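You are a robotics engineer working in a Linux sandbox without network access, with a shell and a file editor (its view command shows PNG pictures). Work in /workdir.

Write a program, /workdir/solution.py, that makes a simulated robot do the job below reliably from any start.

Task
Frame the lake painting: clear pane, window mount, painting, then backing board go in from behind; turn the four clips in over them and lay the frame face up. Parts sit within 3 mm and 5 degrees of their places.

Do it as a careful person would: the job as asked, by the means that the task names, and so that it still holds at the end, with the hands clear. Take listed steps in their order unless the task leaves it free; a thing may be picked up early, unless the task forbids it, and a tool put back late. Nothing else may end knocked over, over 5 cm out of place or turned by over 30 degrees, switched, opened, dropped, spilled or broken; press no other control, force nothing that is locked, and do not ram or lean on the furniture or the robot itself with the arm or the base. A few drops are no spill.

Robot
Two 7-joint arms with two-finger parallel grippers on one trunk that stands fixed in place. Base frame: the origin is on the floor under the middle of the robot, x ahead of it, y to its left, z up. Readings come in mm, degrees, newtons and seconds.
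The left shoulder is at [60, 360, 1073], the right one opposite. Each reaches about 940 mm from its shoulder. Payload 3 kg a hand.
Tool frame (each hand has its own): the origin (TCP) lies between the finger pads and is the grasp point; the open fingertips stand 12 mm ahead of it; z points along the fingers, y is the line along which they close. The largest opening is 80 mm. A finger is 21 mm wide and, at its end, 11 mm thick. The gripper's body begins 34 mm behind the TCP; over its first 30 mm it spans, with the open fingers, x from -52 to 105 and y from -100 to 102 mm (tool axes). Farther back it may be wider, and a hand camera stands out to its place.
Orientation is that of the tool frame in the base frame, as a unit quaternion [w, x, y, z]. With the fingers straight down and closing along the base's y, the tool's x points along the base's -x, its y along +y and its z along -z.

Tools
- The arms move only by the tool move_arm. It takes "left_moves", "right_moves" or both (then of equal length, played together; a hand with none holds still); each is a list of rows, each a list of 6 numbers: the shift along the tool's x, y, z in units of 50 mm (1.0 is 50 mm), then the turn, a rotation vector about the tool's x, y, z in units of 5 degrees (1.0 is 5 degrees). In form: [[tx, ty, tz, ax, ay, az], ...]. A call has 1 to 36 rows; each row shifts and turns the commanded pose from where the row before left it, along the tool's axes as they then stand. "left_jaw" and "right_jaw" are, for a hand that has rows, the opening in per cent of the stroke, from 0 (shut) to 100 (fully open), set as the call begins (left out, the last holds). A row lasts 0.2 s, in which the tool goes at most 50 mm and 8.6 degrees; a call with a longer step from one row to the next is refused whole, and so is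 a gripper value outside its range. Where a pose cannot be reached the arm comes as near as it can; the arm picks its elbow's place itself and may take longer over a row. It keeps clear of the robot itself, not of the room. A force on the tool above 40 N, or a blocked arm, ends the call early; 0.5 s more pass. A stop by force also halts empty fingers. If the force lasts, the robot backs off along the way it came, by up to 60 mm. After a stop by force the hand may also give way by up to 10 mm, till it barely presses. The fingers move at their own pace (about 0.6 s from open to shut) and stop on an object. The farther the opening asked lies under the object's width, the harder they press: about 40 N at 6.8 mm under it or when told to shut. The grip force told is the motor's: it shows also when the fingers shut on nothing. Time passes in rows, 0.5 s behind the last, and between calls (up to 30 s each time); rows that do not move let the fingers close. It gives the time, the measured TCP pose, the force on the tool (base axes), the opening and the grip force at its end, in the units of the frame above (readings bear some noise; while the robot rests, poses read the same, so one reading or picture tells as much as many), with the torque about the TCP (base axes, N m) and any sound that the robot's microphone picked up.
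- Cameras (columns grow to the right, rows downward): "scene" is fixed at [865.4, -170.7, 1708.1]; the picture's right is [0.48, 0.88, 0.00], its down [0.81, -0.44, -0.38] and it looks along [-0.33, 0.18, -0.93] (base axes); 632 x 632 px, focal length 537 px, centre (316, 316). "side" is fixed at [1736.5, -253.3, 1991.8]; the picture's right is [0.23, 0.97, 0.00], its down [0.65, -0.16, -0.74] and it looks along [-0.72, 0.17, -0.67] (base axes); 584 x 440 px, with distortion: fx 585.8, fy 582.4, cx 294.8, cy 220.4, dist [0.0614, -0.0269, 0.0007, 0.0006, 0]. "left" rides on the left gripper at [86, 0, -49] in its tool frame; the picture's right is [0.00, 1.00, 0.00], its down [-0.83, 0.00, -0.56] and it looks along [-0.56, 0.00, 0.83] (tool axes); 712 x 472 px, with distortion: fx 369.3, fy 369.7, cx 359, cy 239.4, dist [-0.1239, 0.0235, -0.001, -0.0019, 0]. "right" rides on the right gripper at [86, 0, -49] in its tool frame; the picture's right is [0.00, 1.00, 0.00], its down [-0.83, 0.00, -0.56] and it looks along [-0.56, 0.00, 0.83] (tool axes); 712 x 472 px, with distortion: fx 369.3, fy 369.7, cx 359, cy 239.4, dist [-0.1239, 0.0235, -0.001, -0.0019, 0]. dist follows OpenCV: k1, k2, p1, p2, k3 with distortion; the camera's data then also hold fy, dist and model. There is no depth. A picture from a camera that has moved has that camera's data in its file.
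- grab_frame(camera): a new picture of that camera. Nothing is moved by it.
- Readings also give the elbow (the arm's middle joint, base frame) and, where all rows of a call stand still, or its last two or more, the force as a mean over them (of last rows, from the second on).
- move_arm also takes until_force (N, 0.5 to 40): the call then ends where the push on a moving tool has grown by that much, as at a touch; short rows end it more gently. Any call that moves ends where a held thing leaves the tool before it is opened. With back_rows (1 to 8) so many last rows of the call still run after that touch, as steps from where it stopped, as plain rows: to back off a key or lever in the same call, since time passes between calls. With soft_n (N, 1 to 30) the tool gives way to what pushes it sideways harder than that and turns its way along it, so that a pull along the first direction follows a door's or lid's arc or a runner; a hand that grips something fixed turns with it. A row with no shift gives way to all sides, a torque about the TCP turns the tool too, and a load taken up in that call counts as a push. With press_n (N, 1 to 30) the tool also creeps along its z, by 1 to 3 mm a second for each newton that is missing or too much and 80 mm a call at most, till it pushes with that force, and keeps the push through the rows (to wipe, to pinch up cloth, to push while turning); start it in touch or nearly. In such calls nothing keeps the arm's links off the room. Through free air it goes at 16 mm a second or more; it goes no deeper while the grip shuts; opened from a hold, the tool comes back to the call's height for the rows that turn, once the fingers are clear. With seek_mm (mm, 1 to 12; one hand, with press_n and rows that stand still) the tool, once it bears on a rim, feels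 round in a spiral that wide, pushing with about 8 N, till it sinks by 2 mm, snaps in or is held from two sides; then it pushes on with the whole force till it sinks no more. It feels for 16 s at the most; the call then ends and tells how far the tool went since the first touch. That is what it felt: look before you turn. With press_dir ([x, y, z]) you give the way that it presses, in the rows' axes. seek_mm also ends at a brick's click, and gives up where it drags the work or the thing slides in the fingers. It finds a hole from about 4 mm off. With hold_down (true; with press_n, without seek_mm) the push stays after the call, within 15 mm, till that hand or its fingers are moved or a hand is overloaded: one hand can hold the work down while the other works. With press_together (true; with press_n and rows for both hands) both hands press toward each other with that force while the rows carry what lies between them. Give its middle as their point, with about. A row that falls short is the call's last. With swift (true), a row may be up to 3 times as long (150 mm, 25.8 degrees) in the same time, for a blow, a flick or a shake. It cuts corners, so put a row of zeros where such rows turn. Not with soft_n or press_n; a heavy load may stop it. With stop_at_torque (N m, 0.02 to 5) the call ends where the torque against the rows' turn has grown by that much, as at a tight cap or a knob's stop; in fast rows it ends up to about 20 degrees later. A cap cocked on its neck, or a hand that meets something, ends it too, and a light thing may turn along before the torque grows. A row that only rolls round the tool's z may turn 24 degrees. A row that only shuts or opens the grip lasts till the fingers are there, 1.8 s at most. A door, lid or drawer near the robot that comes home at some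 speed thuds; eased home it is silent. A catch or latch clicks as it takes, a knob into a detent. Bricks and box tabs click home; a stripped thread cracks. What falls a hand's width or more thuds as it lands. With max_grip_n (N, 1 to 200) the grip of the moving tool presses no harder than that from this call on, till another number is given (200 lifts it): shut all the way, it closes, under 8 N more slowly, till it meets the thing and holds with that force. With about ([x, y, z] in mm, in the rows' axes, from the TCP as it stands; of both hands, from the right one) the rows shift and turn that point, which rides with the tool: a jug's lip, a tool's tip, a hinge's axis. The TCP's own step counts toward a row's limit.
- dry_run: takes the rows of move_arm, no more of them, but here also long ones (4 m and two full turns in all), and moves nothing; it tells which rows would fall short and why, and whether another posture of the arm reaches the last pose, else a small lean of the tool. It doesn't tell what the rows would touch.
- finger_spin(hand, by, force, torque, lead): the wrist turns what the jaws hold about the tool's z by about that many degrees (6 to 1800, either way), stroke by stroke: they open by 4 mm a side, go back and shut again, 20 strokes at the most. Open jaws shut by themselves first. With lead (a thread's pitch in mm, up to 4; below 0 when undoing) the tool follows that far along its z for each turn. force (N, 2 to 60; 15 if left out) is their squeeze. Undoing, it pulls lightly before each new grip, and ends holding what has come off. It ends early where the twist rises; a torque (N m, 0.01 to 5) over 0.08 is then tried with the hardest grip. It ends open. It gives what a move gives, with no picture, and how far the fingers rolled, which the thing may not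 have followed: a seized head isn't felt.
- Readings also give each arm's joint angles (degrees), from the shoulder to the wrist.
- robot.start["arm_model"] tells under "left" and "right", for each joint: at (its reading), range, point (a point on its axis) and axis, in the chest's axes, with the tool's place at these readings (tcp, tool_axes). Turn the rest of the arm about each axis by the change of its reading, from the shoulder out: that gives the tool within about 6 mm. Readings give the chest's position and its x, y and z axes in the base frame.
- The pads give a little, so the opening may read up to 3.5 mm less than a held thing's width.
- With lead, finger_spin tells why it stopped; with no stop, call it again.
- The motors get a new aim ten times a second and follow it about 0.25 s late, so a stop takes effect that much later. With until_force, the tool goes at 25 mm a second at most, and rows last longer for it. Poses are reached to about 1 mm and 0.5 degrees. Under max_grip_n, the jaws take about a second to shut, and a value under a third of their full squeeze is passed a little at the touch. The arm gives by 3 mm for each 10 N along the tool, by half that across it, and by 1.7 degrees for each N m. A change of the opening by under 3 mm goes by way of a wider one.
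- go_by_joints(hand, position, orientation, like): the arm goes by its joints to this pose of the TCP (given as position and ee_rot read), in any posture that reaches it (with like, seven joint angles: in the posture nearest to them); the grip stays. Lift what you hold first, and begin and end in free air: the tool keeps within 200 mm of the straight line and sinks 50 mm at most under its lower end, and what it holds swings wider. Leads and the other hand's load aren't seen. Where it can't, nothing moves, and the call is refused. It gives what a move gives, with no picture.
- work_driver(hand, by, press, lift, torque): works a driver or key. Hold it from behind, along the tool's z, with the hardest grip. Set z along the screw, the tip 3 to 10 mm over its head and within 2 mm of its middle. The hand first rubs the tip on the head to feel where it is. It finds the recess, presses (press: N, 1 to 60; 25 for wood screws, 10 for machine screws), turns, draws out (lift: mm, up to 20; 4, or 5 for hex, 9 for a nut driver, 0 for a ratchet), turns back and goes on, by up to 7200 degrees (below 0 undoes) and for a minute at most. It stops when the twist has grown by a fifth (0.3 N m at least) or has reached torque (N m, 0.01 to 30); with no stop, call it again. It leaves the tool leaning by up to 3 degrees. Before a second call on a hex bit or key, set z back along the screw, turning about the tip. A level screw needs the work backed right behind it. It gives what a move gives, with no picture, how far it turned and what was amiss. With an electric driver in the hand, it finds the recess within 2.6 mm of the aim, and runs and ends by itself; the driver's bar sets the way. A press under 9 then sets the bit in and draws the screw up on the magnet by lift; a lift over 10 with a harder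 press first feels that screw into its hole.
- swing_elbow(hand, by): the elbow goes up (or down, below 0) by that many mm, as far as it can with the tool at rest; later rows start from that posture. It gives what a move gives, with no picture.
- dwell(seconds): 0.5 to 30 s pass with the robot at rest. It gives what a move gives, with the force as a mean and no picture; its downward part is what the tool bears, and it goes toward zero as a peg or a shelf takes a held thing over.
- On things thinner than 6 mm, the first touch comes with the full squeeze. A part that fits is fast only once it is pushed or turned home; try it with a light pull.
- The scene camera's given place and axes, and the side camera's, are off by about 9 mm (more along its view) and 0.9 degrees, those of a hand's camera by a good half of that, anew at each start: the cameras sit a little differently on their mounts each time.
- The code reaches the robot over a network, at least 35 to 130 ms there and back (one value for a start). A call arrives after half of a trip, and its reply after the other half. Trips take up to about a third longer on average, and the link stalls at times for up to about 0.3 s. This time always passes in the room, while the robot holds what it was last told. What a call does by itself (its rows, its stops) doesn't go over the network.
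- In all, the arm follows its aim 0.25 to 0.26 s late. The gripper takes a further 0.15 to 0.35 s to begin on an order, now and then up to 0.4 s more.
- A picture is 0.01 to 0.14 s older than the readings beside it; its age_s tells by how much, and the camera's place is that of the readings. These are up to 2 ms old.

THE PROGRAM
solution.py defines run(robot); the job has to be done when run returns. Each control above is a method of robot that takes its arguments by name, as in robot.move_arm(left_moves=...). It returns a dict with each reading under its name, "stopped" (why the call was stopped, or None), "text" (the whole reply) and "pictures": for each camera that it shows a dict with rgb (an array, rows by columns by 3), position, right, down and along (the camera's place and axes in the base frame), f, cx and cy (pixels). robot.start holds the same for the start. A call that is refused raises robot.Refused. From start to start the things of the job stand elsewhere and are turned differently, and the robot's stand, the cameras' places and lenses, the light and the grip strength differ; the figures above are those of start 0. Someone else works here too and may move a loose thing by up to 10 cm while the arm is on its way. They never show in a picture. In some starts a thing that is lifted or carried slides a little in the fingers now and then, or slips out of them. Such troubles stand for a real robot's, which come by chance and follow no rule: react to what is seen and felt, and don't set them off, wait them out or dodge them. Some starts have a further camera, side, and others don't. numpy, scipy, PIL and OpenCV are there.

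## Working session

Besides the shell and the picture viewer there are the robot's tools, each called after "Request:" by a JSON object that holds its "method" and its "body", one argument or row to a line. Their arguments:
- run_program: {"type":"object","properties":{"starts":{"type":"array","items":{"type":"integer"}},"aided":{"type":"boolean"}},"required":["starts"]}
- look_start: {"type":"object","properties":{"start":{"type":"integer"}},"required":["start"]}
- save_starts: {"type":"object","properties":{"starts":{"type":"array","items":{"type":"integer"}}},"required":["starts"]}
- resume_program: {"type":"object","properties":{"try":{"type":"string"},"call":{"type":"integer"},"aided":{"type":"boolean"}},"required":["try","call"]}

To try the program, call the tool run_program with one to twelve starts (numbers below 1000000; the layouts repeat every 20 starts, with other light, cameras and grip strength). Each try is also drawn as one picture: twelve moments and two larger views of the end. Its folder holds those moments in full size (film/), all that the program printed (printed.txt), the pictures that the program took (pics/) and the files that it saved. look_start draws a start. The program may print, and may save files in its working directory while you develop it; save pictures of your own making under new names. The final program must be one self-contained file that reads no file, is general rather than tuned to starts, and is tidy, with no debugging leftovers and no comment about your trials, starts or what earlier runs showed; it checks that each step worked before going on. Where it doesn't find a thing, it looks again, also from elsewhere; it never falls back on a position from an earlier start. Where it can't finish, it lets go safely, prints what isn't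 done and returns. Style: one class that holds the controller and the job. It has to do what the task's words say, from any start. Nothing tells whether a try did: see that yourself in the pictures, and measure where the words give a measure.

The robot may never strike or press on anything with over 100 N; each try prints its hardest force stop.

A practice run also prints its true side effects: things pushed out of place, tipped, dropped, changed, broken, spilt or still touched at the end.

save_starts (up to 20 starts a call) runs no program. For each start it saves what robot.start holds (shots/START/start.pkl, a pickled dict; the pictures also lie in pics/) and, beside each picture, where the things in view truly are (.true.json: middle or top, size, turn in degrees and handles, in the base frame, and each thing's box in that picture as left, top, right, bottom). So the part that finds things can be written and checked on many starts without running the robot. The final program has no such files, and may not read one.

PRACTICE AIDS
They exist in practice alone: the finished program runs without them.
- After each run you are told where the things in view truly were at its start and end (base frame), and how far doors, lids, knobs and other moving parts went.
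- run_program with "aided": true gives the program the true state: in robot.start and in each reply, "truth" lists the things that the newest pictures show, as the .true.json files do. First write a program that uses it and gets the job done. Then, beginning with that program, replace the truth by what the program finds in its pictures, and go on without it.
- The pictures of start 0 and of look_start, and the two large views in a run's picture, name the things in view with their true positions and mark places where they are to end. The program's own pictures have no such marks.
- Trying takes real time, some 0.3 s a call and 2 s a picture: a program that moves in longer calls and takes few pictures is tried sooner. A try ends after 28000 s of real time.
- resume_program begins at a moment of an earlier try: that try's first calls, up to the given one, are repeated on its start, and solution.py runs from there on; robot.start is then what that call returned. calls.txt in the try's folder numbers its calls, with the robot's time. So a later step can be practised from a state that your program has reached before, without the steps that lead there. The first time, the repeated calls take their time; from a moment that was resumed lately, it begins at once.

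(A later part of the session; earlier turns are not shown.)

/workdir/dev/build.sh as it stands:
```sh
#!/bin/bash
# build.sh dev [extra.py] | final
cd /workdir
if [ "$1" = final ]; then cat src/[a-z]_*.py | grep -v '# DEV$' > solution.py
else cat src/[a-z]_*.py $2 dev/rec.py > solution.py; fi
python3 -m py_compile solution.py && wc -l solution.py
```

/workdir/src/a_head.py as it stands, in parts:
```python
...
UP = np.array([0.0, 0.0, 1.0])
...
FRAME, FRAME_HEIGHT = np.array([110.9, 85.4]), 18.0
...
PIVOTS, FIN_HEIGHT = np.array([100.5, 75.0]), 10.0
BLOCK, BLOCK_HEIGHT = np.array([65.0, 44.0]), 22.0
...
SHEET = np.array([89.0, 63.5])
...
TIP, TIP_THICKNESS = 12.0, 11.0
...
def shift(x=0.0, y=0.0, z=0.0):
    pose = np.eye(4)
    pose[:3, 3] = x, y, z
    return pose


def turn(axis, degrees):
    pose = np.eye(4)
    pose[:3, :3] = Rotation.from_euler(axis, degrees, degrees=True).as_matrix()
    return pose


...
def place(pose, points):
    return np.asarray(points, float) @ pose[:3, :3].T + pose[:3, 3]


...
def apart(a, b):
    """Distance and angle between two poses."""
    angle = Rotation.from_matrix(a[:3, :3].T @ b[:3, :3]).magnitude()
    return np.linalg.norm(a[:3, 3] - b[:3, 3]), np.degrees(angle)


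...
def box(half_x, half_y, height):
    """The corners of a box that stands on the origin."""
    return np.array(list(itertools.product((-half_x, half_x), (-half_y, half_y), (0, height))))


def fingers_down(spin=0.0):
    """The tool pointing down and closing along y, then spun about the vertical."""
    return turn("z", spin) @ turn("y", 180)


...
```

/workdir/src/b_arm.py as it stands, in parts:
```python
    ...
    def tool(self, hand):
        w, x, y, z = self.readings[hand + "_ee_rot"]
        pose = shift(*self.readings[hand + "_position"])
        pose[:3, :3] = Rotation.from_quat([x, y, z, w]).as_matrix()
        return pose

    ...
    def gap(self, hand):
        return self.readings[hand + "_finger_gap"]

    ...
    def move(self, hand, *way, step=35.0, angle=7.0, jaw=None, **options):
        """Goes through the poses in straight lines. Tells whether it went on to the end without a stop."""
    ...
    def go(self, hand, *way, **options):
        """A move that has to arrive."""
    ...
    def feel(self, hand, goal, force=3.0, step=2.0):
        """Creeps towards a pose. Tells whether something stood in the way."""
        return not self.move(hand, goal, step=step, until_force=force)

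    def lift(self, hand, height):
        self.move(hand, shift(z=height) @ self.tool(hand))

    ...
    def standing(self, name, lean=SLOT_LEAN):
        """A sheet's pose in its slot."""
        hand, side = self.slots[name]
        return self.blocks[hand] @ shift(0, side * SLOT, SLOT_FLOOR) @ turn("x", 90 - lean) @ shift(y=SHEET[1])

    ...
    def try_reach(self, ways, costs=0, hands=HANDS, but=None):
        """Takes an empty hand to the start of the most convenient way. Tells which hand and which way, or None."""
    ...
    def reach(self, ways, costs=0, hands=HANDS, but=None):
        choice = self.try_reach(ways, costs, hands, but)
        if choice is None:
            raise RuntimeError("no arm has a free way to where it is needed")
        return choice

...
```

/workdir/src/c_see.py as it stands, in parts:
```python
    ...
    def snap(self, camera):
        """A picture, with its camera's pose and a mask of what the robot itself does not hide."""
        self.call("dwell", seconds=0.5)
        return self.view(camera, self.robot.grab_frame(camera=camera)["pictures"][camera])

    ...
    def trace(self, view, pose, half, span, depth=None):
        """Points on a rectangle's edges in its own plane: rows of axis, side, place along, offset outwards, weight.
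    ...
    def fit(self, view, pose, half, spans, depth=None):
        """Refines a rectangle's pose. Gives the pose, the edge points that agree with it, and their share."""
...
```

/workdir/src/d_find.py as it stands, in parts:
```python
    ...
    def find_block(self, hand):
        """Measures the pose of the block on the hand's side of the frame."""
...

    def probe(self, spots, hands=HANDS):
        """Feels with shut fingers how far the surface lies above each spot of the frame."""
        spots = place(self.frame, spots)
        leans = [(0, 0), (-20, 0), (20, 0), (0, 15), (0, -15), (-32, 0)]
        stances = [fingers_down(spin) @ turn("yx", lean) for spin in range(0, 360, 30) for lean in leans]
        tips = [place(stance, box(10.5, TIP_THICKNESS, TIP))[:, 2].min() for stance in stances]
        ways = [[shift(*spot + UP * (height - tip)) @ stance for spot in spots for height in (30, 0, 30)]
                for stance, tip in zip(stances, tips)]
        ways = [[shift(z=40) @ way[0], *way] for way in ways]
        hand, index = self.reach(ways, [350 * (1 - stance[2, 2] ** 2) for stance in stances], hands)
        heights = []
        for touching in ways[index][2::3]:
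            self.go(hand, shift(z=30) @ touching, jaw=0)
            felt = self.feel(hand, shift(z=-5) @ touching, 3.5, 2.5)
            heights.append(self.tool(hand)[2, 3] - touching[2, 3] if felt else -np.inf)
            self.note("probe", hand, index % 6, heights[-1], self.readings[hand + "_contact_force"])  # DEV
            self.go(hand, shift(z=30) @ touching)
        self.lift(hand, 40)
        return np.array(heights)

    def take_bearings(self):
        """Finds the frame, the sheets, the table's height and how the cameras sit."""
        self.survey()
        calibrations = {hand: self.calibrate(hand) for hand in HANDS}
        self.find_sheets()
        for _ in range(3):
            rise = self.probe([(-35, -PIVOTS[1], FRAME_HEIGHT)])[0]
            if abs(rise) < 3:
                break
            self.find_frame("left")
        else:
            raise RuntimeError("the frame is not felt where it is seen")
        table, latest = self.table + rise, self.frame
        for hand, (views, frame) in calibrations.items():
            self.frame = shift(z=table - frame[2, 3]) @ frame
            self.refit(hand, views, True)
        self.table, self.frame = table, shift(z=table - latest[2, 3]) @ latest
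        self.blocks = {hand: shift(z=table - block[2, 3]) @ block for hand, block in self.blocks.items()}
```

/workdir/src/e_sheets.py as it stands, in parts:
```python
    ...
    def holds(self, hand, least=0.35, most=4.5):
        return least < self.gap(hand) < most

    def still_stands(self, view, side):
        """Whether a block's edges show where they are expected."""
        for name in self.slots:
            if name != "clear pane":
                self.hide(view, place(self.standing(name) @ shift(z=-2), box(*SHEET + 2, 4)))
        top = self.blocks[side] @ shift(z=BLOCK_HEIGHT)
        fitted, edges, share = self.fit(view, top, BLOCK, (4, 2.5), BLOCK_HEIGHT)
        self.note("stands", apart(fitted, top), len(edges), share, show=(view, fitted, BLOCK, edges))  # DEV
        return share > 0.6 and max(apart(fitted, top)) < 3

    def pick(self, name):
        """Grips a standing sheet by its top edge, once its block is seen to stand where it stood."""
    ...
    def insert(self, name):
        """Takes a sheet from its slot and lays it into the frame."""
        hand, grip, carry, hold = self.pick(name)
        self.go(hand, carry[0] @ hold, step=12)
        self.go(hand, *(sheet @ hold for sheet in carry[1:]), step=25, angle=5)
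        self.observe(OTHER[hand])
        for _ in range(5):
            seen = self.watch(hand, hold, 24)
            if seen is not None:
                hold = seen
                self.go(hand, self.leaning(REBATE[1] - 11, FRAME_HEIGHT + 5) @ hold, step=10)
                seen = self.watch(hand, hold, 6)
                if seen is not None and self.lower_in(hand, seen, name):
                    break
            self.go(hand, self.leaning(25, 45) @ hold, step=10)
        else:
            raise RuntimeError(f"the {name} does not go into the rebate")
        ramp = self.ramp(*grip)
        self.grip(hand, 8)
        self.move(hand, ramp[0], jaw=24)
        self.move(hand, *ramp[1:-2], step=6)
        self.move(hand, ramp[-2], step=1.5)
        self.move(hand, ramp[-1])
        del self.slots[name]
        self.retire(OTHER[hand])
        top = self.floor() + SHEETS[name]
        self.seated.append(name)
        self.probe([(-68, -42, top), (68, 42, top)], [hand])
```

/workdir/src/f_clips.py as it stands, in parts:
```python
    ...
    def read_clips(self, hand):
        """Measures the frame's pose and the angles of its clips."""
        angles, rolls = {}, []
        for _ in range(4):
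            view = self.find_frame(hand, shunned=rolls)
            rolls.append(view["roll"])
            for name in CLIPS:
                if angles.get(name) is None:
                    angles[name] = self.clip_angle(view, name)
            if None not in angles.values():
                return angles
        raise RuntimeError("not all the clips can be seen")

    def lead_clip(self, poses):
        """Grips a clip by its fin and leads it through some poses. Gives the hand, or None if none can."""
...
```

View /workdir/tmp/v.png

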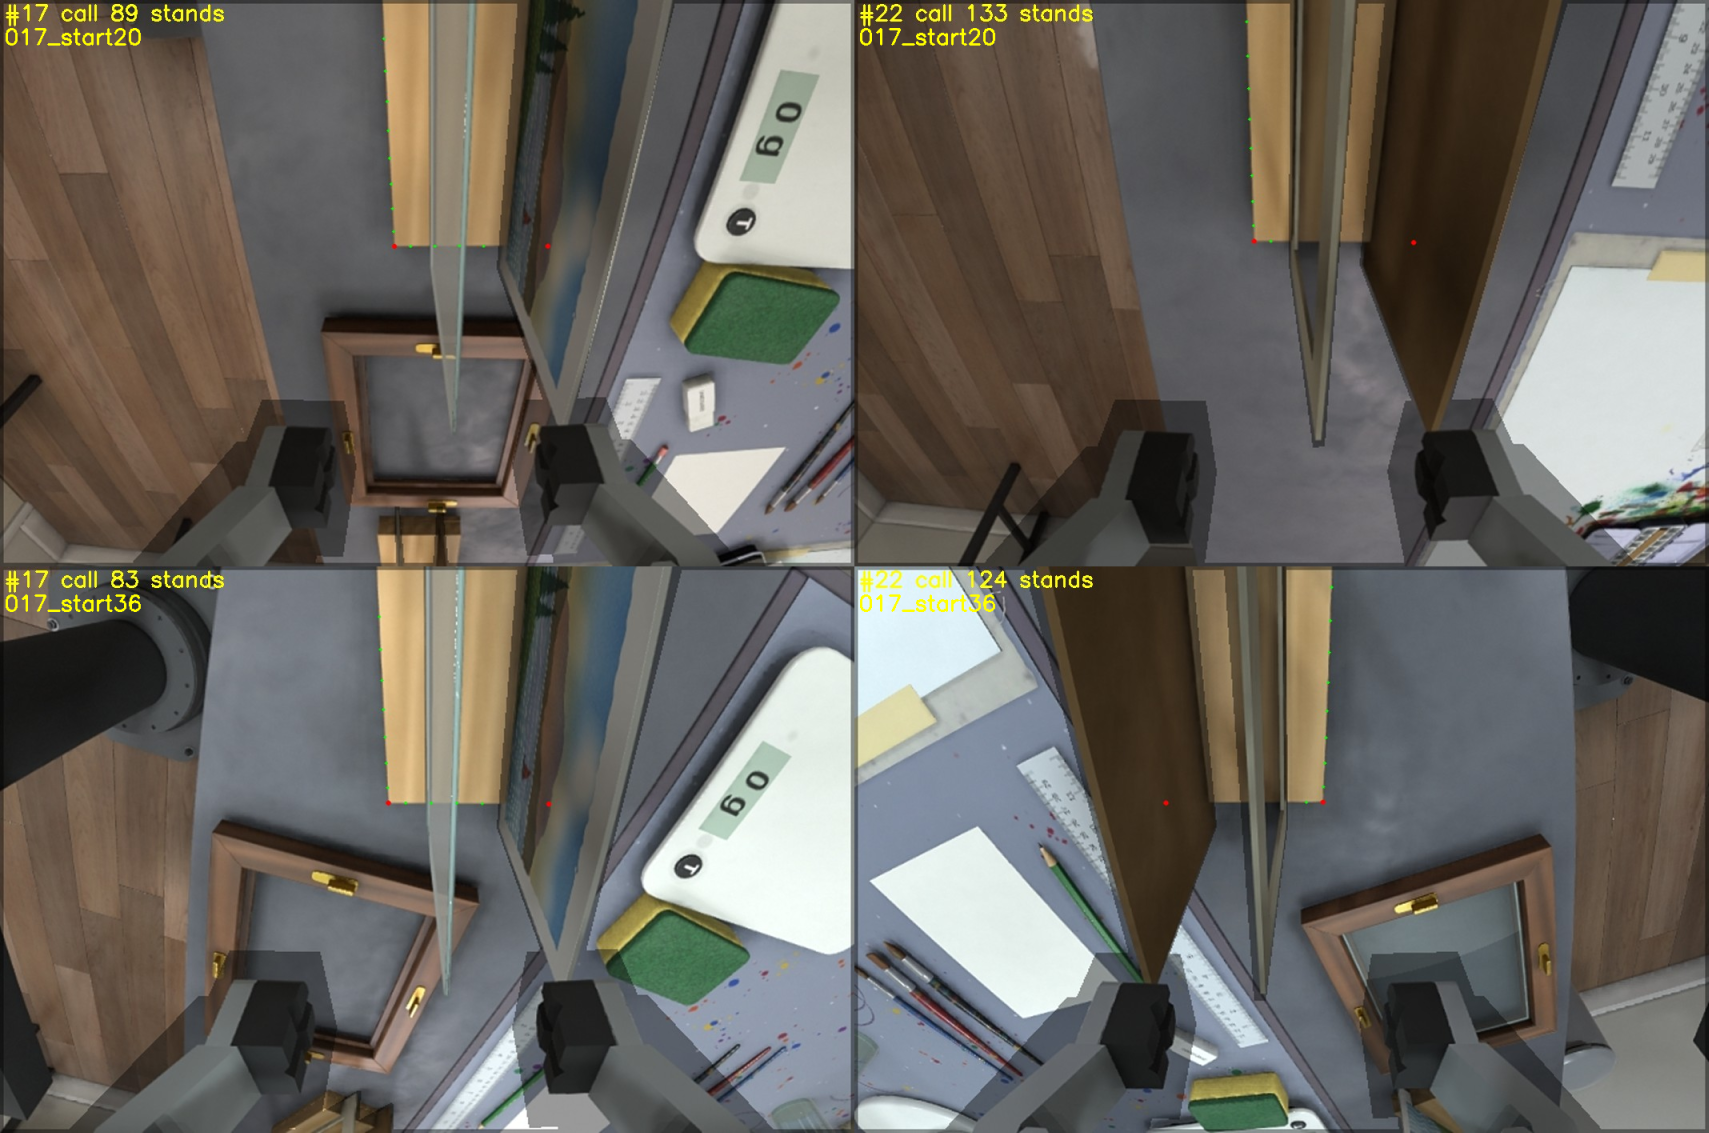

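```bash
cd /workdir && grep "adjust\|\] frame \|sheet " runs/017_start36/notes.txt | tail -8 | cut -c1-170; python3 - <<'E'
p='src/d_find.py'; s=open(p).read()
a=s.index('    def probe('); b=s.index('    def take_bearings')
s=s[:a]+'''    def fingertips(self, spots, hand):
        """Brings shut fingers over the first of some spots of the frame. Gives the hand, and its poses at the spots."""
        leans = [(0, 0), (-20, 0), (20, 0), (0, 15), (0, -15), (-32, 0)]
        stances = [fingers_down(spin) @ turn("yx", lean) for spin in range(0, 360, 30) for lean in leans]
        costs = [350 * (1 - stance[2, 2] ** 2) for stance in stances]
        ways = []
        for stance in stances:
            tip = place(stance, box(10.5, TIP_THICKNESS, TIP))[:, 2].min()
            way = [shift(*spot - UP * tip) @ stance for spot in place(self.frame, spots)]
            ways.append([shift(z=60) @ way[0], *way, shift(z=60) @ way[-1]])
        hand, index = self.try_reach(ways, costs, [hand]) or self.reach(ways, costs)
        self.go(hand, shift(z=22) @ ways[index][1], jaw=0)
        return hand, ways[index][1:-1]

    def probe(self, spot, hand):
        """Feels how far the surface lies above a spot of the frame."""
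        hand, (touching,) = self.fingertips([spot], hand)
        felt = self.feel(hand, shift(z=-5) @ touching, 3.5, 2.5)
        height = self.tool(hand)[2, 3] - touching[2, 3] if felt else -np.inf
        self.note("probe", hand, height, self.readings[hand + "_contact_force"])  # DEV
        self.go(hand, shift(z=60) @ touching)
        return height

'''+s[b:]
s=s.replace('rise = self.probe([(-35, -PIVOTS[1], FRAME_HEIGHT)])[0]','rise = self.probe((-35, -PIVOTS[1], FRAME_HEIGHT), "left")')
open(p,'w').write(s)
p='src/e_sheets.py'; s=open(p).read()
s=s.replace('''        fitted, edges, share = self.fit(view, top, BLOCK, (4, 2.5), BLOCK_HEIGHT)
        self.note("stands", apart(fitted, top), len(edges), share, show=(view, fitted, BLOCK, edges))  # DEV
        return share > 0.6 and max(apart(fitted, top)) < 3
''','''        axis, _, _, _, weight = self.trace(view, top, BLOCK, 3.5, BLOCK_HEIGHT).T
        self.note("stands", axis, weight, show=(view, top, BLOCK, np.zeros((0, 3))))  # DEV
        return len(axis) > 0 and all(np.mean(weight[axis == k] > 0) >= 0.5 for k in set(axis))
''')
s=s.replace('''        self.probe([(-68, -42, top), (68, 42, top)], [hand])
''','''        for x in (-68, 68):
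            self.probe((x, -42, top), hand)
''')
s=s.replace('''        hand, grip, carry, hold = self.pick(name)
        self.go(hand, carry[0] @ hold, step=12)
''','''        for _ in range(4):
            hand, grip, carry, hold = self.pick(name)
            self.move(hand, carry[0] @ hold, step=12)
            self.note("lifted", self.gap(hand), self.readings["stopped"])  # DEV
            if self.holds(hand):
                break
            self.grip(hand, 50)
            self.lift(hand, 40)
            self.note("slipped", show=(self.snap(hand), self.standing(name), SHEET, np.zeros((0, 3))))  # DEV
            self.find_block(self.slots[name][0])
''')
open(p,'w').write(s)
E
dev/build.sh dev
```

```text
[48 t=69] adjust right [ 2.36  2.23 -2.39 -0.25 -0.17  0.21  4.46 -0.36  1.15 -0.16 -0.1 ] [517.97  58.11 760.5 ] -88.38 [0.11 0.25]
[48 t=69] adjust right [ 2.37  2.24 -2.37 -0.25 -0.17  0.21  0.    0.01  0.01  0.01 -0.09] [517.98  58.1  760.51] -88.38 [0.16 0.22]
[76 t=110] adjust left [ 2.01  5.57  3.48  0.29 -0.07  0.09  0.   -0.05 -0.01  0.   -0.14] [517.25  58.56 760.09] -88.39 [0.14 0.35]
[76 t=110] adjust right [ 2.37  2.1  -2.39 -0.27 -0.18  0.21 -0.02  0.03  0.01 -0.02  0.03] [518.01  58.12 760.11] -88.39 [0.11 0.31]
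[93 t=138] frame right [514.18  58.13 778.1 ] -88.59 20 0.87 #18
[93 t=138] sheet [0.06 0.69] 0.13 0.86 36 0.97 #19
[96 t=141] frame right [514.03  58.04 778.1 ] -88.52 21 0.95 #20
[96 t=141] sheet [-0.23 -0.08] -0.06 0.86 35 0.90 #21
1251 solution.py
```

Request:
{"method": "run_program", "body": {
  "starts": [22,21,23,25,26,28,29,30,31,32,34,35]
}}

```text
start 22: the program ran to its end; ended at 585 s after 391 calls; force stops 0; side effects: none; picture: runs/018_start22/film.png
truly, at the start (base frame, mm): 
truly, at the end (base frame, mm): picture frame middle [555.0, -80.0, 779.0], turned 134.0 degrees; clear pane middle [556.0, -79.0, 778.0], turned 134.0 degrees; window mount middle [555.0, -79.0, 776.0], turned 134.0 degrees; lake painting middle [555.0, -79.0, 774.0], turned 134.0 degrees; backing board middle [555.0, -79.0, 771.0], turned 134.0 degrees; water mister trigger middle [666.0, 532.0, 940.0], turned to -0.0 degrees (shut 0.0, open 20.0); water mister middle [658.0, 502.0, 872.0], turned -105.0 degrees; kitchen scale middle [530.0, 318.0, 769.0], turned -45.0 degrees
truly, parts that move: back frame clip turns from 0 (shut) to 90 (open) degrees: 0 at the start, 0 to 89.5 on the way, 87.2 at the end; left frame clip turns from 0 (shut) to 90 (open) degrees: 0 at the start, 0 to 89.8 on the way, 89.7 at the end; front frame clip turns from 0 (shut) to 90 (open) degrees: 0 at the start, 0 to 90 on the way, 89.1 at the end; right frame clip turns from 0 (shut) to 90 (open) degrees: 0 at the start, 0 to 90 on the way, 90 at the end; kitchen scale tare button slides from 0 (shut) to 2 (open) mm: -0 at the start, -0 to -0 on the way, -0 at the end; water mister trigger turns from 0 (shut) to 20 (open) degrees: -0 at the start,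 -0 to -0 on the way, -0 at the end
The painting is framed.

start 21: the program ran to its end; ended at 660 s after 417 calls; force stops 0; side effects: none; picture: runs/018_start21/film.png
truly, at the start (base frame, mm): 
truly, at the end (base frame, mm): picture frame middle [730.0, 8.0, 779.0], turned 90.0 degrees; clear pane middle [731.0, 7.0, 778.0], turned 90.0 degrees; window mount middle [731.0, 8.0, 776.0], turned 90.0 degrees; lake painting middle [731.0, 8.0, 774.0], turned 90.0 degrees; backing board middle [731.0, 8.0, 771.0], turned 90.0 degrees
truly, parts that move: back frame clip turns from 0 (shut) to 90 (open) degrees: 0 at the start, 0 to 90 on the way, 89.6 at the end; left frame clip turns from 0 (shut) to 90 (open) degrees: 0 at the start, 0 to 89.5 on the way, 89.5 at the end; front frame clip turns from 0 (shut) to 90 (open) degrees: 0 at the start, 0 to 90 on the way, 89.8 at the end; right frame clip turns from 0 (shut) to 90 (open) degrees: 0 at the start, 0 to 90 on the way, 90 at the end; kitchen scale tare button slides from 0 (shut) to 2 (open) mm: -0 at the start, -0 to -0 on the way, -0 at the end
The painting is framed.

start 23: the program ran to its end; ended at 610 s after 406 calls; force stops 0; side effects: none; picture: runs/018_start23/film.png
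truly, at the start (base frame, mm): picture frame middle [577.0, -64.0, 769.0], turned -39.0 degrees; clear pane middle [416.0, 91.0, 829.0], turned -40.0 degrees; window mount middle [739.0, -246.0, 829.0], turned -42.0 degrees; lake painting middle [444.0, 125.0, 829.0], turned -40.0 degrees; backing board middle [768.0, -213.0, 829.0], turned -42.0 degrees; kitchen scale tare button middle [544.0, 183.0, 779.0], slid to -0.0 (shut 0.0, open 2.0); sponge middle [622.0, 165.0, 776.0]; kitchen scale middle [566.0, 283.0, 769.0], turned -45.0 degrees; front frame clip middle [621.0, -3.0, 782.0], turned to 0.0 degrees (shut 0.0, open 90.0); slotted block middle [752.0, -232.0, 771.0], turned -42.0 degrees; slotted block middle [428.0, 105.0, 771.0], turned -40.0 degrees; eraser middle [704.0, 96.0, 766.0], turned -20.0 degrees; left frame clip middle [496.0, -4.0, 782.0], turned to 0.0 degrees (shut 0.0, open 90.0); right frame clip middle [658.0, -124.0, 782.0], turned to 0.0 degrees (shut 0.0, open 90.0); back frame clip middle [533.0, -125.0, 782.0], turned to 0.0 degrees (shut 0.0, open 90.0); water mister trigger middle [701.0, 497.0, 940.0], turned to -0.0 degrees (shut 0.0, open 20.0)
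truly, at the end (base frame, mm): picture frame middle [564.0, -86.0, 779.0], turned 136.0 degrees; clear pane middle [565.0, -86.0, 778.0], turned 136.0 degrees; window mount middle [564.0, -85.0, 776.0], turned 136.0 degrees; lake painting middle [564.0, -85.0, 774.0], turned 136.0 degrees; backing board middle [565.0, -85.0, 771.0], turned 136.0 degrees; water mister middle [693.0, 467.0, 872.0], turned -105.0 degrees; kitchen scale middle [566.0, 283.0, 769.0], turned -45.0 degrees
truly, parts that move: kitchen scale tare button slides from 0 (shut) to 2 (open) mm: -0 at the start, -0 to -0 on the way, -0 at the end; front frame clip turns from 0 (shut) to 90 (open) degrees: 0 at the start, 0 to 90 on the way, 90 at the end; left frame clip turns from 0 (shut) to 90 (open) degrees: 0 at the start, 0 to 90 on the way, 90 at the end; right frame clip turns from 0 (shut) to 90 (open) degrees: 0 at the start, 0 to 89.8 on the way, 89.8 at the end; back frame clip turns from 0 (shut) to 90 (open) degrees: 0 at the start, 0 to 89.9 on the way, 89.8 at the end; water mister trigger turns from 0 (shut) to 20 (open) degrees: -0 at the start, -0 to -0 on the way, -0 at the end
The painting is framed.

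start 25: the program ran to its end; ended at 140 s after 101 calls; force stops 0; side effects: none; picture: runs/018_start25/film.png
truly, at the start (base frame, mm): picture frame middle [583.0, 28.0, 769.0], turned -49.0 degrees; clear pane middle [311.0, 179.0, 829.0], turned -79.0 degrees; window mount middle [697.0, -203.0, 829.0], turned -47.0 degrees; lake painting middle [354.0, 187.0, 829.0], turned -79.0 degrees; backing board middle [729.0, -173.0, 829.0], turned -47.0 degrees; sponge middle [586.0, 271.0, 776.0]; eraser middle [668.0, 202.0, 766.0], turned -20.0 degrees; kitchen scale tare button middle [508.0, 289.0, 779.0], slid to -0.0 (shut 0.0, open 2.0); kitchen scale middle [530.0, 389.0, 769.0], turned -45.0 degrees; front frame clip middle [637.0, 80.0, 782.0], turned to 0.0 degrees (shut 0.0, open 90.0); back frame clip middle [529.0, -24.0, 782.0], turned to 0.0 degrees (shut 0.0, open 90.0); left frame clip middle [514.0, 101.0, 782.0], turned to 0.0 degrees (shut 0.0, open 90.0); right frame clip middle [652.0, -45.0, 782.0], turned to 0.0 degrees (shut 0.0, open 90.0); slotted block middle [710.0, -190.0, 771.0], turned -47.0 degrees; water mister trigger middle [666.0, 602.0, 940.0], turned to -0.0 degrees (shut 0.0, open 20.0); pencil middle [768.0, 88.0, 763.0], turned -48.0 degrees
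truly, at the end (base frame, mm): picture frame middle [583.0, 28.0, 769.0], turned -49.0 degrees; clear pane middle [311.0, 179.0, 829.0], turned -79.0 degrees; window mount middle [697.0, -203.0, 829.0], turned -47.0 degrees; lake painting middle [354.0, 187.0, 829.0], turned -79.0 degrees; backing board middle [729.0, -173.0, 829.0], turned -47.0 degrees; slotted block middle [329.0, 182.0, 771.0], turned -79.0 degrees; left frame clip middle [514.0, 101.0, 782.0], turned to 0.0 degrees (shut 0.0, open 90.0); back frame clip middle [529.0, -24.0, 782.0], turned to 0.0 degrees (shut 0.0, open 90.0); kitchen scale tare button middle [508.0, 289.0, 779.0], slid to -0.0 (shut 0.0, open 2.0); front frame clip middle [637.0, 80.0, 782.0], turned to 0.0 degrees (shut 0.0, open 90.0); sponge middle [586.0, 271.0, 776.0]
truly, parts that move: kitchen scale tare button slides from 0 (shut) to 2 (open) mm: -0 at the start, -0 to -0 on the way, -0 at the end; front frame clip turns from 0 (shut) to 90 (open) degrees: 0 at the start, 0 to 0 on the way, 0 at the end; back frame clip turns from 0 (shut) to 90 (open) degrees: 0 at the start, 0 to 0 on the way, 0 at the end; left frame clip turns from 0 (shut) to 90 (open) degrees: 0 at the start, 0 to 0 on the way, 0 at the end; right frame clip turns from 0 (shut) to 90 (open) degrees: 0 at the start, 0 to 0 on the way, 0 at the end; water mister trigger turns from 0 (shut) to 20 (open) degrees: -0 at the start, -0 to -0 on the way, -0 at the end
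Stopped: the four sheets cannot be told apart.
Not done: the clear pane is not in the frame; the window mount is not in the frame; the painting is not in the frame; the backing board is not in the frame; the clips are not all turned in; the frame does not lie face up.

start 26: the program ran to its end; ended at 592 s after 378 calls; force stops 0; side effects: none; picture: runs/018_start26/film.png
truly, at the start (base frame, mm): picture frame middle [568.0, -26.0, 769.0], turned -41.0 degrees; clear pane middle [436.0, 178.0, 829.0], turned -78.0 degrees; window mount middle [764.0, -238.0, 829.0], turned -23.0 degrees; lake painting middle [479.0, 188.0, 829.0], turned -78.0 degrees; backing board middle [781.0, -197.0, 829.0], turned -23.0 degrees; sponge middle [622.0, 236.0, 776.0]; kitchen scale tare button middle [544.0, 254.0, 779.0], slid to -0.0 (shut 0.0, open 2.0); kitchen scale middle [566.0, 354.0, 769.0], turned -45.0 degrees; eraser middle [704.0, 166.0, 766.0], turned -20.0 degrees; slotted block middle [454.0, 182.0, 771.0], turned -78.0 degrees; front frame clip middle [614.0, 33.0, 782.0], turned to 0.0 degrees (shut 0.0, open 90.0); water mister middle [693.0, 538.0, 872.0], turned -105.0 degrees; left frame clip middle [489.0, 36.0, 782.0], turned to 0.0 degrees (shut 0.0, open 90.0); steel ruler middle [757.0, 36.0, 761.0], turned -43.0 degrees; pencil middle [803.0, 53.0, 763.0], turned -48.0 degrees; round brush middle [903.0, 222.0, 764.0], turned -43.0 degrees
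truly, at the end (base frame, mm): picture frame middle [562.0, -30.0, 779.0], turned 135.0 degrees; clear pane middle [564.0, -30.0, 778.0], turned 135.0 degrees; window mount middle [563.0, -29.0, 776.0], turned 135.0 degrees; lake painting middle [563.0, -29.0, 774.0], turned 135.0 degrees; backing board middle [563.0, -29.0, 771.0], turned 135.0 degrees; water mister middle [693.0, 538.0, 872.0], turned -105.0 degrees; kitchen scale middle [566.0, 354.0, 769.0], turned -45.0 degrees; kitchen scale tare button middle [544.0, 254.0, 779.0], slid to -0.0 (shut 0.0, open 2.0)
truly, parts that move: kitchen scale tare button slides from 0 (shut) to 2 (open) mm: -0 at the start, -0 to -0 on the way, -0 at the end; front frame clip turns from 0 (shut) to 90 (open) degrees: 0 at the start, 0 to 90 on the way, 89.8 at the end; left frame clip turns from 0 (shut) to 90 (open) degrees: 0 at the start, 0 to 90 on the way, 90 at the end; back frame clip turns from 0 (shut) to 90 (open) degrees: 0 at the start, 0 to 89.9 on the way, 89.7 at the end; right frame clip turns from 0 (shut) to 90 (open) degrees: 0 at the start, 0 to 89.8 on the way, 89.8 at the end; water mister trigger turns from 0 (shut) to 20 (open) degrees: -0 at the start, -0 to -0 on the way, -0 at the end
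The painting is framed.

start 28: the program ran to its end; ended at 597 s after 389 calls; force stops 0; side effects: none; picture: runs/018_start28/film.png
truly, at the start (base frame, mm): 
truly, at the end (base frame, mm): picture frame middle [532.0, -50.0, 779.0], turned 136.0 degrees; clear pane middle [532.0, -50.0, 778.0], turned 136.0 degrees; window mount middle [533.0, -50.0, 776.0], turned 136.0 degrees; lake painting middle [533.0, -50.0, 774.0], turned 136.0 degrees; backing board middle [533.0, -50.0, 771.0], turned 136.0 degrees; water mister middle [657.0, 502.0, 872.0], turned -105.0 degrees; kitchen scale middle [530.0, 318.0, 769.0], turned -45.0 degrees
truly, parts that move: back frame clip turns from 0 (shut) to 90 (open) degrees: 0 at the start, 0 to 90 on the way, 89.1 at the end; left frame clip turns from 0 (shut) to 90 (open) degrees: 0 at the start, 0 to 90 on the way, 90 at the end; front frame clip turns from 0 (shut) to 90 (open) degrees: 0 at the start, 0 to 90 on the way, 90 at the end; right frame clip turns from 0 (shut) to 90 (open) degrees: 0 at the start, 0 to 90 on the way, 90 at the end; kitchen scale tare button slides from 0 (shut) to 2 (open) mm: -0 at the start, -0 to -0 on the way, -0 at the end; water mister trigger turns from 0 (shut) to 20 (open) degrees: -0 at the start, -0 to -0 on the way, -0 at the end
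The painting is framed.

start 29: the program ran to its end; ended at 580 s after 377 calls; force stops 0; side effects: none; picture: runs/018_start29/film.png
truly, at the start (base frame, mm): picture frame middle [610.0, -67.0, 769.0], turned -48.0 degrees; clear pane middle [459.0, 89.0, 829.0], turned -14.0 degrees; window mount middle [796.0, -322.0, 829.0], turned -41.0 degrees; lake painting middle [469.0, 132.0, 829.0], turned -14.0 degrees; backing board middle [825.0, -289.0, 829.0], turned -41.0 degrees; kitchen scale tare button middle [614.0, 183.0, 779.0], slid to -0.0 (shut 0.0, open 2.0); sponge middle [692.0, 165.0, 776.0]; front frame clip middle [662.0, -13.0, 782.0], turned to 0.0 degrees (shut 0.0, open 90.0); eraser middle [774.0, 96.0, 766.0], turned -20.0 degrees; kitchen scale middle [636.0, 283.0, 769.0], turned -45.0 degrees; left frame clip middle [539.0, 4.0, 782.0], turned to 0.0 degrees (shut 0.0, open 90.0); slotted block middle [463.0, 107.0, 771.0], turned -14.0 degrees; back frame clip middle [557.0, -121.0, 782.0], turned to 0.0 degrees (shut 0.0, open 90.0); steel ruler middle [827.0, -35.0, 761.0], turned -43.0 degrees; right frame clip middle [680.0, -138.0, 782.0], turned to 0.0 degrees (shut 0.0, open 90.0); water mister trigger middle [771.0, 497.0, 940.0], turned to -0.0 degrees (shut 0.0, open 20.0)
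truly, at the end (base frame, mm): picture frame middle [601.0, -67.0, 779.0], turned 136.0 degrees; clear pane middle [602.0, -67.0, 778.0], turned 136.0 degrees; window mount middle [601.0, -66.0, 776.0], turned 136.0 degrees; lake painting middle [602.0, -66.0, 774.0], turned 136.0 degrees; backing board middle [602.0, -67.0, 771.0], turned 136.0 degrees; water mister trigger middle [771.0, 497.0, 940.0], turned to -0.0 degrees (shut 0.0, open 20.0); water mister middle [763.0, 467.0, 872.0], turned -105.0 degrees
truly, parts that move: kitchen scale tare button slides from 0 (shut) to 2 (open) mm: -0 at the start, -0 to -0 on the way, -0 at the end; front frame clip turns from 0 (shut) to 90 (open) degrees: 0 at the start, 0 to 89.9 on the way, 89.9 at the end; left frame clip turns from 0 (shut) to 90 (open) degrees: 0 at the start, 0 to 90 on the way, 89.9 at the end; back frame clip turns from 0 (shut) to 90 (open) degrees: 0 at the start, 0 to 90 on the way, 88.5 at the end; right frame clip turns from 0 (shut) to 90 (open) degrees: 0 at the start, 0 to 90 on the way, 90 at the end; water mister trigger turns from 0 (shut) to 20 (open) degrees: -0 at the start, -0 to -0 on the way, -0 at the end
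The painting is framed.

start 30: the program ran to its end; ended at 603 s after 386 calls; force stops 0; side effects: none; picture: runs/018_start30/film.png
truly, at the start (base frame, mm): picture frame middle [682.0, -8.0, 769.0], turned -47.0 degrees; clear pane middle [532.0, 174.0, 829.0], turned -52.0 degrees; window mount middle [803.0, -289.0, 829.0], turned -43.0 degrees; lake painting middle [566.0, 201.0, 829.0], turned -52.0 degrees; backing board middle [833.0, -257.0, 829.0], turned -43.0 degrees; kitchen scale tare button middle [650.0, 219.0, 779.0], slid to -0.0 (shut 0.0, open 2.0); back frame clip middle [630.0, -63.0, 782.0], turned to 0.0 degrees (shut 0.0, open 90.0); kitchen scale middle [672.0, 318.0, 769.0], turned -45.0 degrees; slotted block middle [546.0, 185.0, 771.0], turned -52.0 degrees; slotted block middle [816.0, -276.0, 771.0], turned -43.0 degrees; right frame clip middle [754.0, -78.0, 782.0], turned to 0.0 degrees (shut 0.0, open 90.0); sponge middle [728.0, 201.0, 776.0]; left frame clip middle [610.0, 62.0, 782.0], turned to 0.0 degrees (shut 0.0, open 90.0); water mister trigger middle [807.0, 532.0, 940.0], turned to -0.0 degrees (shut 0.0, open 20.0); water mister middle [799.0, 502.0, 872.0], turned -105.0 degrees; front frame clip middle [734.0, 47.0, 782.0], turned to 0.0 degrees (shut 0.0, open 90.0)
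truly, at the end (base frame, mm): picture frame middle [647.0, -41.0, 779.0], turned 135.0 degrees; clear pane middle [647.0, -40.0, 778.0], turned 135.0 degrees; window mount middle [647.0, -40.0, 776.0], turned 135.0 degrees; lake painting middle [647.0, -40.0, 774.0], turned 135.0 degrees; backing board middle [647.0, -39.0, 771.0], turned 135.0 degrees; water mister middle [799.0, 502.0, 872.0], turned -105.0 degrees
truly, parts that move: kitchen scale tare button slides from 0 (shut) to 2 (open) mm: -0 at the start, -0 to -0 on the way, -0 at the end; back frame clip turns from 0 (shut) to 90 (open) degrees: 0 at the start, 0 to 90 on the way, 89.7 at the end; right frame clip turns from 0 (shut) to 90 (open) degrees: 0 at the start, 0 to 90 on the way, 90 at the end; left frame clip turns from 0 (shut) to 90 (open) degrees: 0 at the start, 0 to 89.7 on the way, 89.7 at the end; water mister trigger turns from 0 (shut) to 20 (open) degrees: -0 at the start, -0 to -0 on the way, -0 at the end; front frame clip turns from 0 (shut) to 90 (open) degrees: 0 at the start, 0 to 89.8 on the way, 89.6 at the end
The painting is framed.

start 31: the program ran to its end; ended at 261 s after 184 calls; force stops 0; side effects: none; picture: runs/018_start31/film.png
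truly, at the start (base frame, mm): picture frame middle [514.0, -45.0, 769.0], turned -38.0 degrees; clear pane middle [382.0, 168.0, 829.0], turned -48.0 degrees; window mount middle [692.0, -247.0, 829.0], turned -59.0 degrees; lake painting middle [415.0, 197.0, 829.0], turned -48.0 degrees; backing board middle [730.0, -224.0, 829.0], turned -59.0 degrees; water mister trigger middle [665.0, 532.0, 940.0], turned to -0.0 degrees (shut 0.0, open 20.0); water mister middle [657.0, 502.0, 872.0], turned -105.0 degrees; sponge middle [586.0, 201.0, 776.0]; kitchen scale middle [530.0, 318.0, 769.0], turned -45.0 degrees; kitchen scale tare button middle [508.0, 219.0, 779.0], slid to -0.0 (shut 0.0, open 2.0); eraser middle [668.0, 131.0, 766.0], turned -20.0 degrees; back frame clip middle [471.0, -107.0, 782.0], turned to 0.0 degrees (shut 0.0, open 90.0); right frame clip middle [596.0, -104.0, 782.0], turned to 0.0 degrees (shut 0.0, open 90.0); slotted block middle [708.0, -237.0, 771.0], turned -59.0 degrees; slotted block middle [396.0, 180.0, 771.0], turned -48.0 degrees; round brush middle [867.0, 187.0, 764.0], turned -43.0 degrees
truly, at the end (base frame, mm): picture frame middle [596.0, -159.0, 769.0], turned -39.0 degrees; clear pane middle [595.0, -158.0, 769.0], turned -39.0 degrees; window mount middle [595.0, -158.0, 771.0], turned -39.0 degrees; lake painting middle [520.0, -43.0, 839.0], turned -45.0 degrees; backing board middle [764.0, -263.0, 829.0], turned -55.0 degrees; left frame clip middle [515.0, -99.0, 782.0], turned to 0.0 degrees (shut 0.0, open 90.0); back frame clip middle [551.0, -220.0, 782.0], turned to 0.0 degrees (shut 0.0, open 90.0); slotted block middle [474.0, -23.0, 771.0], turned -45.0 degrees; front frame clip middle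 [640.0, -98.0, 782.0], turned to 0.0 degrees (shut 0.0, open 90.0); right frame clip middle [676.0, -219.0, 782.0], turned to 0.0 degrees (shut 0.0, open 90.0); steel ruler middle [721.0, 0.0, 761.0], turned -43.0 degrees; slotted block middle [746.0, -268.0, 771.0], turned -55.0 degrees; pencil middle [768.0, 18.0, 763.0], turned -48.0 degrees; eraser middle [668.0, 131.0, 766.0], turned -20.0 degrees; sponge middle [586.0, 201.0, 776.0]; kitchen scale tare button middle [508.0, 219.0, 779.0], slid to -0.0 (shut 0.0, open 2.0)
truly, parts that move: water mister trigger turns from 0 (shut) to 20 (open) degrees: -0 at the start, -0 to -0 on the way, -0 at the end; kitchen scale tare button slides from 0 (shut) to 2 (open) mm: -0 at the start, -0 to -0 on the way, -0 at the end; back frame clip turns from 0 (shut) to 90 (open) degrees: 0 at the start, 0 to 0 on the way, 0 at the end; right frame clip turns from 0 (shut) to 90 (open) degrees: 0 at the start, 0 to 0 on the way, 0 at the end; front frame clip turns from 0 (shut) to 90 (open) degrees: 0 at the start, 0 to 0 on the way, 0 at the end; left frame clip turns from 0 (shut) to 90 (open) degrees: 0 at the start, 0 to 0 on the way, 0 at the end
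Stopped: the left hand did not get where it was sent (None).
Not done: the painting is not in the frame; the backing board is not in the frame; the clips are not all turned in; the frame does not lie face up.

start 32: the program ran to its end; ended at 616 s after 390 calls; force stops 0; side effects: none; picture: runs/018_start32/film.png
truly, at the start (base frame, mm): 
truly, at the end (base frame, mm): picture frame middle [674.0, -53.0, 779.0], turned 136.0 degrees; clear pane middle [675.0, -52.0, 778.0], turned 136.0 degrees; window mount middle [675.0, -52.0, 776.0], turned 136.0 degrees; lake painting middle [675.0, -52.0, 774.0], turned 136.0 degrees; backing board middle [675.0, -51.0, 771.0], turned 136.0 degrees; water mister trigger middle [807.0, 532.0, 940.0], turned to -0.0 degrees (shut 0.0, open 20.0); water mister middle [799.0, 502.0, 872.0], turned -105.0 degrees
truly, parts that move: back frame clip turns from 0 (shut) to 90 (open) degrees: 0 at the start, 0 to 89.6 on the way, 88.9 at the end; left frame clip turns from 0 (shut) to 90 (open) degrees: 0 at the start, 0 to 90 on the way, 90 at the end; front frame clip turns from 0 (shut) to 90 (open) degrees: 0 at the start, 0 to 90 on the way, 90 at the end; right frame clip turns from 0 (shut) to 90 (open) degrees: 0 at the start, 0 to 90 on the way, 89.9 at the end; kitchen scale tare button slides from 0 (shut) to 2 (open) mm: -0 at the start, -0 to -0 on the way, -0 at the end; water mister trigger turns from 0 (shut) to 20 (open) degrees: -0 at the start, -0 to -0 on the way, -0 at the end
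The painting is framed.

start 34: the program ran to its end; ended at 595 s after 402 calls; force stops 0; side effects: none; picture: runs/018_start34/film.png
truly, at the start (base frame, mm): 
truly, at the end (base frame, mm): picture frame middle [582.0, 26.0, 779.0], turned 134.0 degrees; clear pane middle [582.0, 27.0, 778.0], turned 134.0 degrees; window mount middle [583.0, 27.0, 776.0], turned 134.0 degrees; lake painting middle [582.0, 27.0, 774.0], turned 134.0 degrees; backing board middle [582.0, 27.0, 771.0], turned 134.0 degrees; water mister middle [693.0, 608.0, 872.0], turned -105.0 degrees; kitchen scale middle [566.0, 424.0, 769.0], turned -45.0 degrees; kitchen scale tare button middle [544.0, 325.0, 779.0], slid to -0.0 (shut 0.0, open 2.0); sponge middle [622.0, 307.0, 776.0]
truly, parts that move: back frame clip turns from 0 (shut) to 90 (open) degrees: 0 at the start, 0 to 90 on the way, 89.9 at the end; left frame clip turns from 0 (shut) to 90 (open) degrees: 0 at the start, 0 to 90 on the way, 90 at the end; front frame clip turns from 0 (shut) to 90 (open) degrees: 0 at the start, 0 to 90 on the way, 89 at the end; right frame clip turns from 0 (shut) to 90 (open) degrees: 0 at the start, 0 to 89.9 on the way, 89.9 at the end; kitchen scale tare button slides from 0 (shut) to 2 (open) mm: -0 at the start, -0 to -0 on the way, -0 at the end; water mister trigger turns from 0 (shut) to 20 (open) degrees: -0 at the start, -0 to -0 on the way, -0 at the end
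The painting is framed.

start 35: the program ran to its end; ended at 613 s after 386 calls; force stops 0; side effects: none; picture: runs/018_start35/film.png
truly, at the start (base frame, mm): picture frame middle [591.0, -26.0, 769.0], turned -52.0 degrees; clear pane middle [426.0, 170.0, 829.0], turned -46.0 degrees; window mount middle [761.0, -190.0, 829.0], turned -75.0 degrees; lake painting middle [458.0, 201.0, 829.0], turned -46.0 degrees; backing board middle [803.0, -178.0, 829.0], turned -75.0 degrees; sponge middle [622.0, 236.0, 776.0]; kitchen scale tare button middle [544.0, 254.0, 779.0], slid to -0.0 (shut 0.0, open 2.0); kitchen scale middle [566.0, 354.0, 769.0], turned -45.0 degrees; eraser middle [704.0, 166.0, 766.0], turned -20.0 degrees; slotted block middle [440.0, 183.0, 771.0], turned -46.0 degrees; left frame clip middle [526.0, 50.0, 782.0], turned to 0.0 degrees (shut 0.0, open 90.0); front frame clip middle [647.0, 24.0, 782.0], turned to 0.0 degrees (shut 0.0, open 90.0); water mister middle [693.0, 538.0, 872.0], turned -105.0 degrees; right frame clip middle [657.0, -102.0, 782.0], turned to 0.0 degrees (shut 0.0, open 90.0); slotted block middle [779.0, -185.0, 771.0], turned -75.0 degrees; steel ruler middle [757.0, 36.0, 761.0], turned -43.0 degrees
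truly, at the end (base frame, mm): picture frame middle [575.0, -38.0, 779.0], turned 136.0 degrees; clear pane middle [575.0, -37.0, 778.0], turned 136.0 degrees; window mount middle [576.0, -38.0, 776.0], turned 136.0 degrees; lake painting middle [575.0, -37.0, 774.0], turned 136.0 degrees; backing board middle [575.0, -37.0, 771.0], turned 136.0 degrees; water mister middle [693.0, 538.0, 872.0], turned -105.0 degrees; kitchen scale middle [566.0, 354.0, 769.0], turned -45.0 degrees; kitchen scale tare button middle [544.0, 254.0, 779.0], slid to -0.0 (shut 0.0, open 2.0)
truly, parts that move: kitchen scale tare button slides from 0 (shut) to 2 (open) mm: -0 at the start, -0 to -0 on the way, -0 at the end; left frame clip turns from 0 (shut) to 90 (open) degrees: 0 at the start, 0 to 89.5 on the way, 89.5 at the end; front frame clip turns from 0 (shut) to 90 (open) degrees: 0 at the start, 0 to 90 on the way, 89.7 at the end; right frame clip turns from 0 (shut) to 90 (open) degrees: 0 at the start, 0 to 90 on the way, 90 at the end; back frame clip turns from 0 (shut) to 90 (open) degrees: 0 at the start, 0 to 89.3 on the way, 89 at the end; water mister trigger turns from 0 (shut) to 20 (open) degrees: -0 at the start, -0 to -0 on the way, -0 at the end
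The painting is framed.
```

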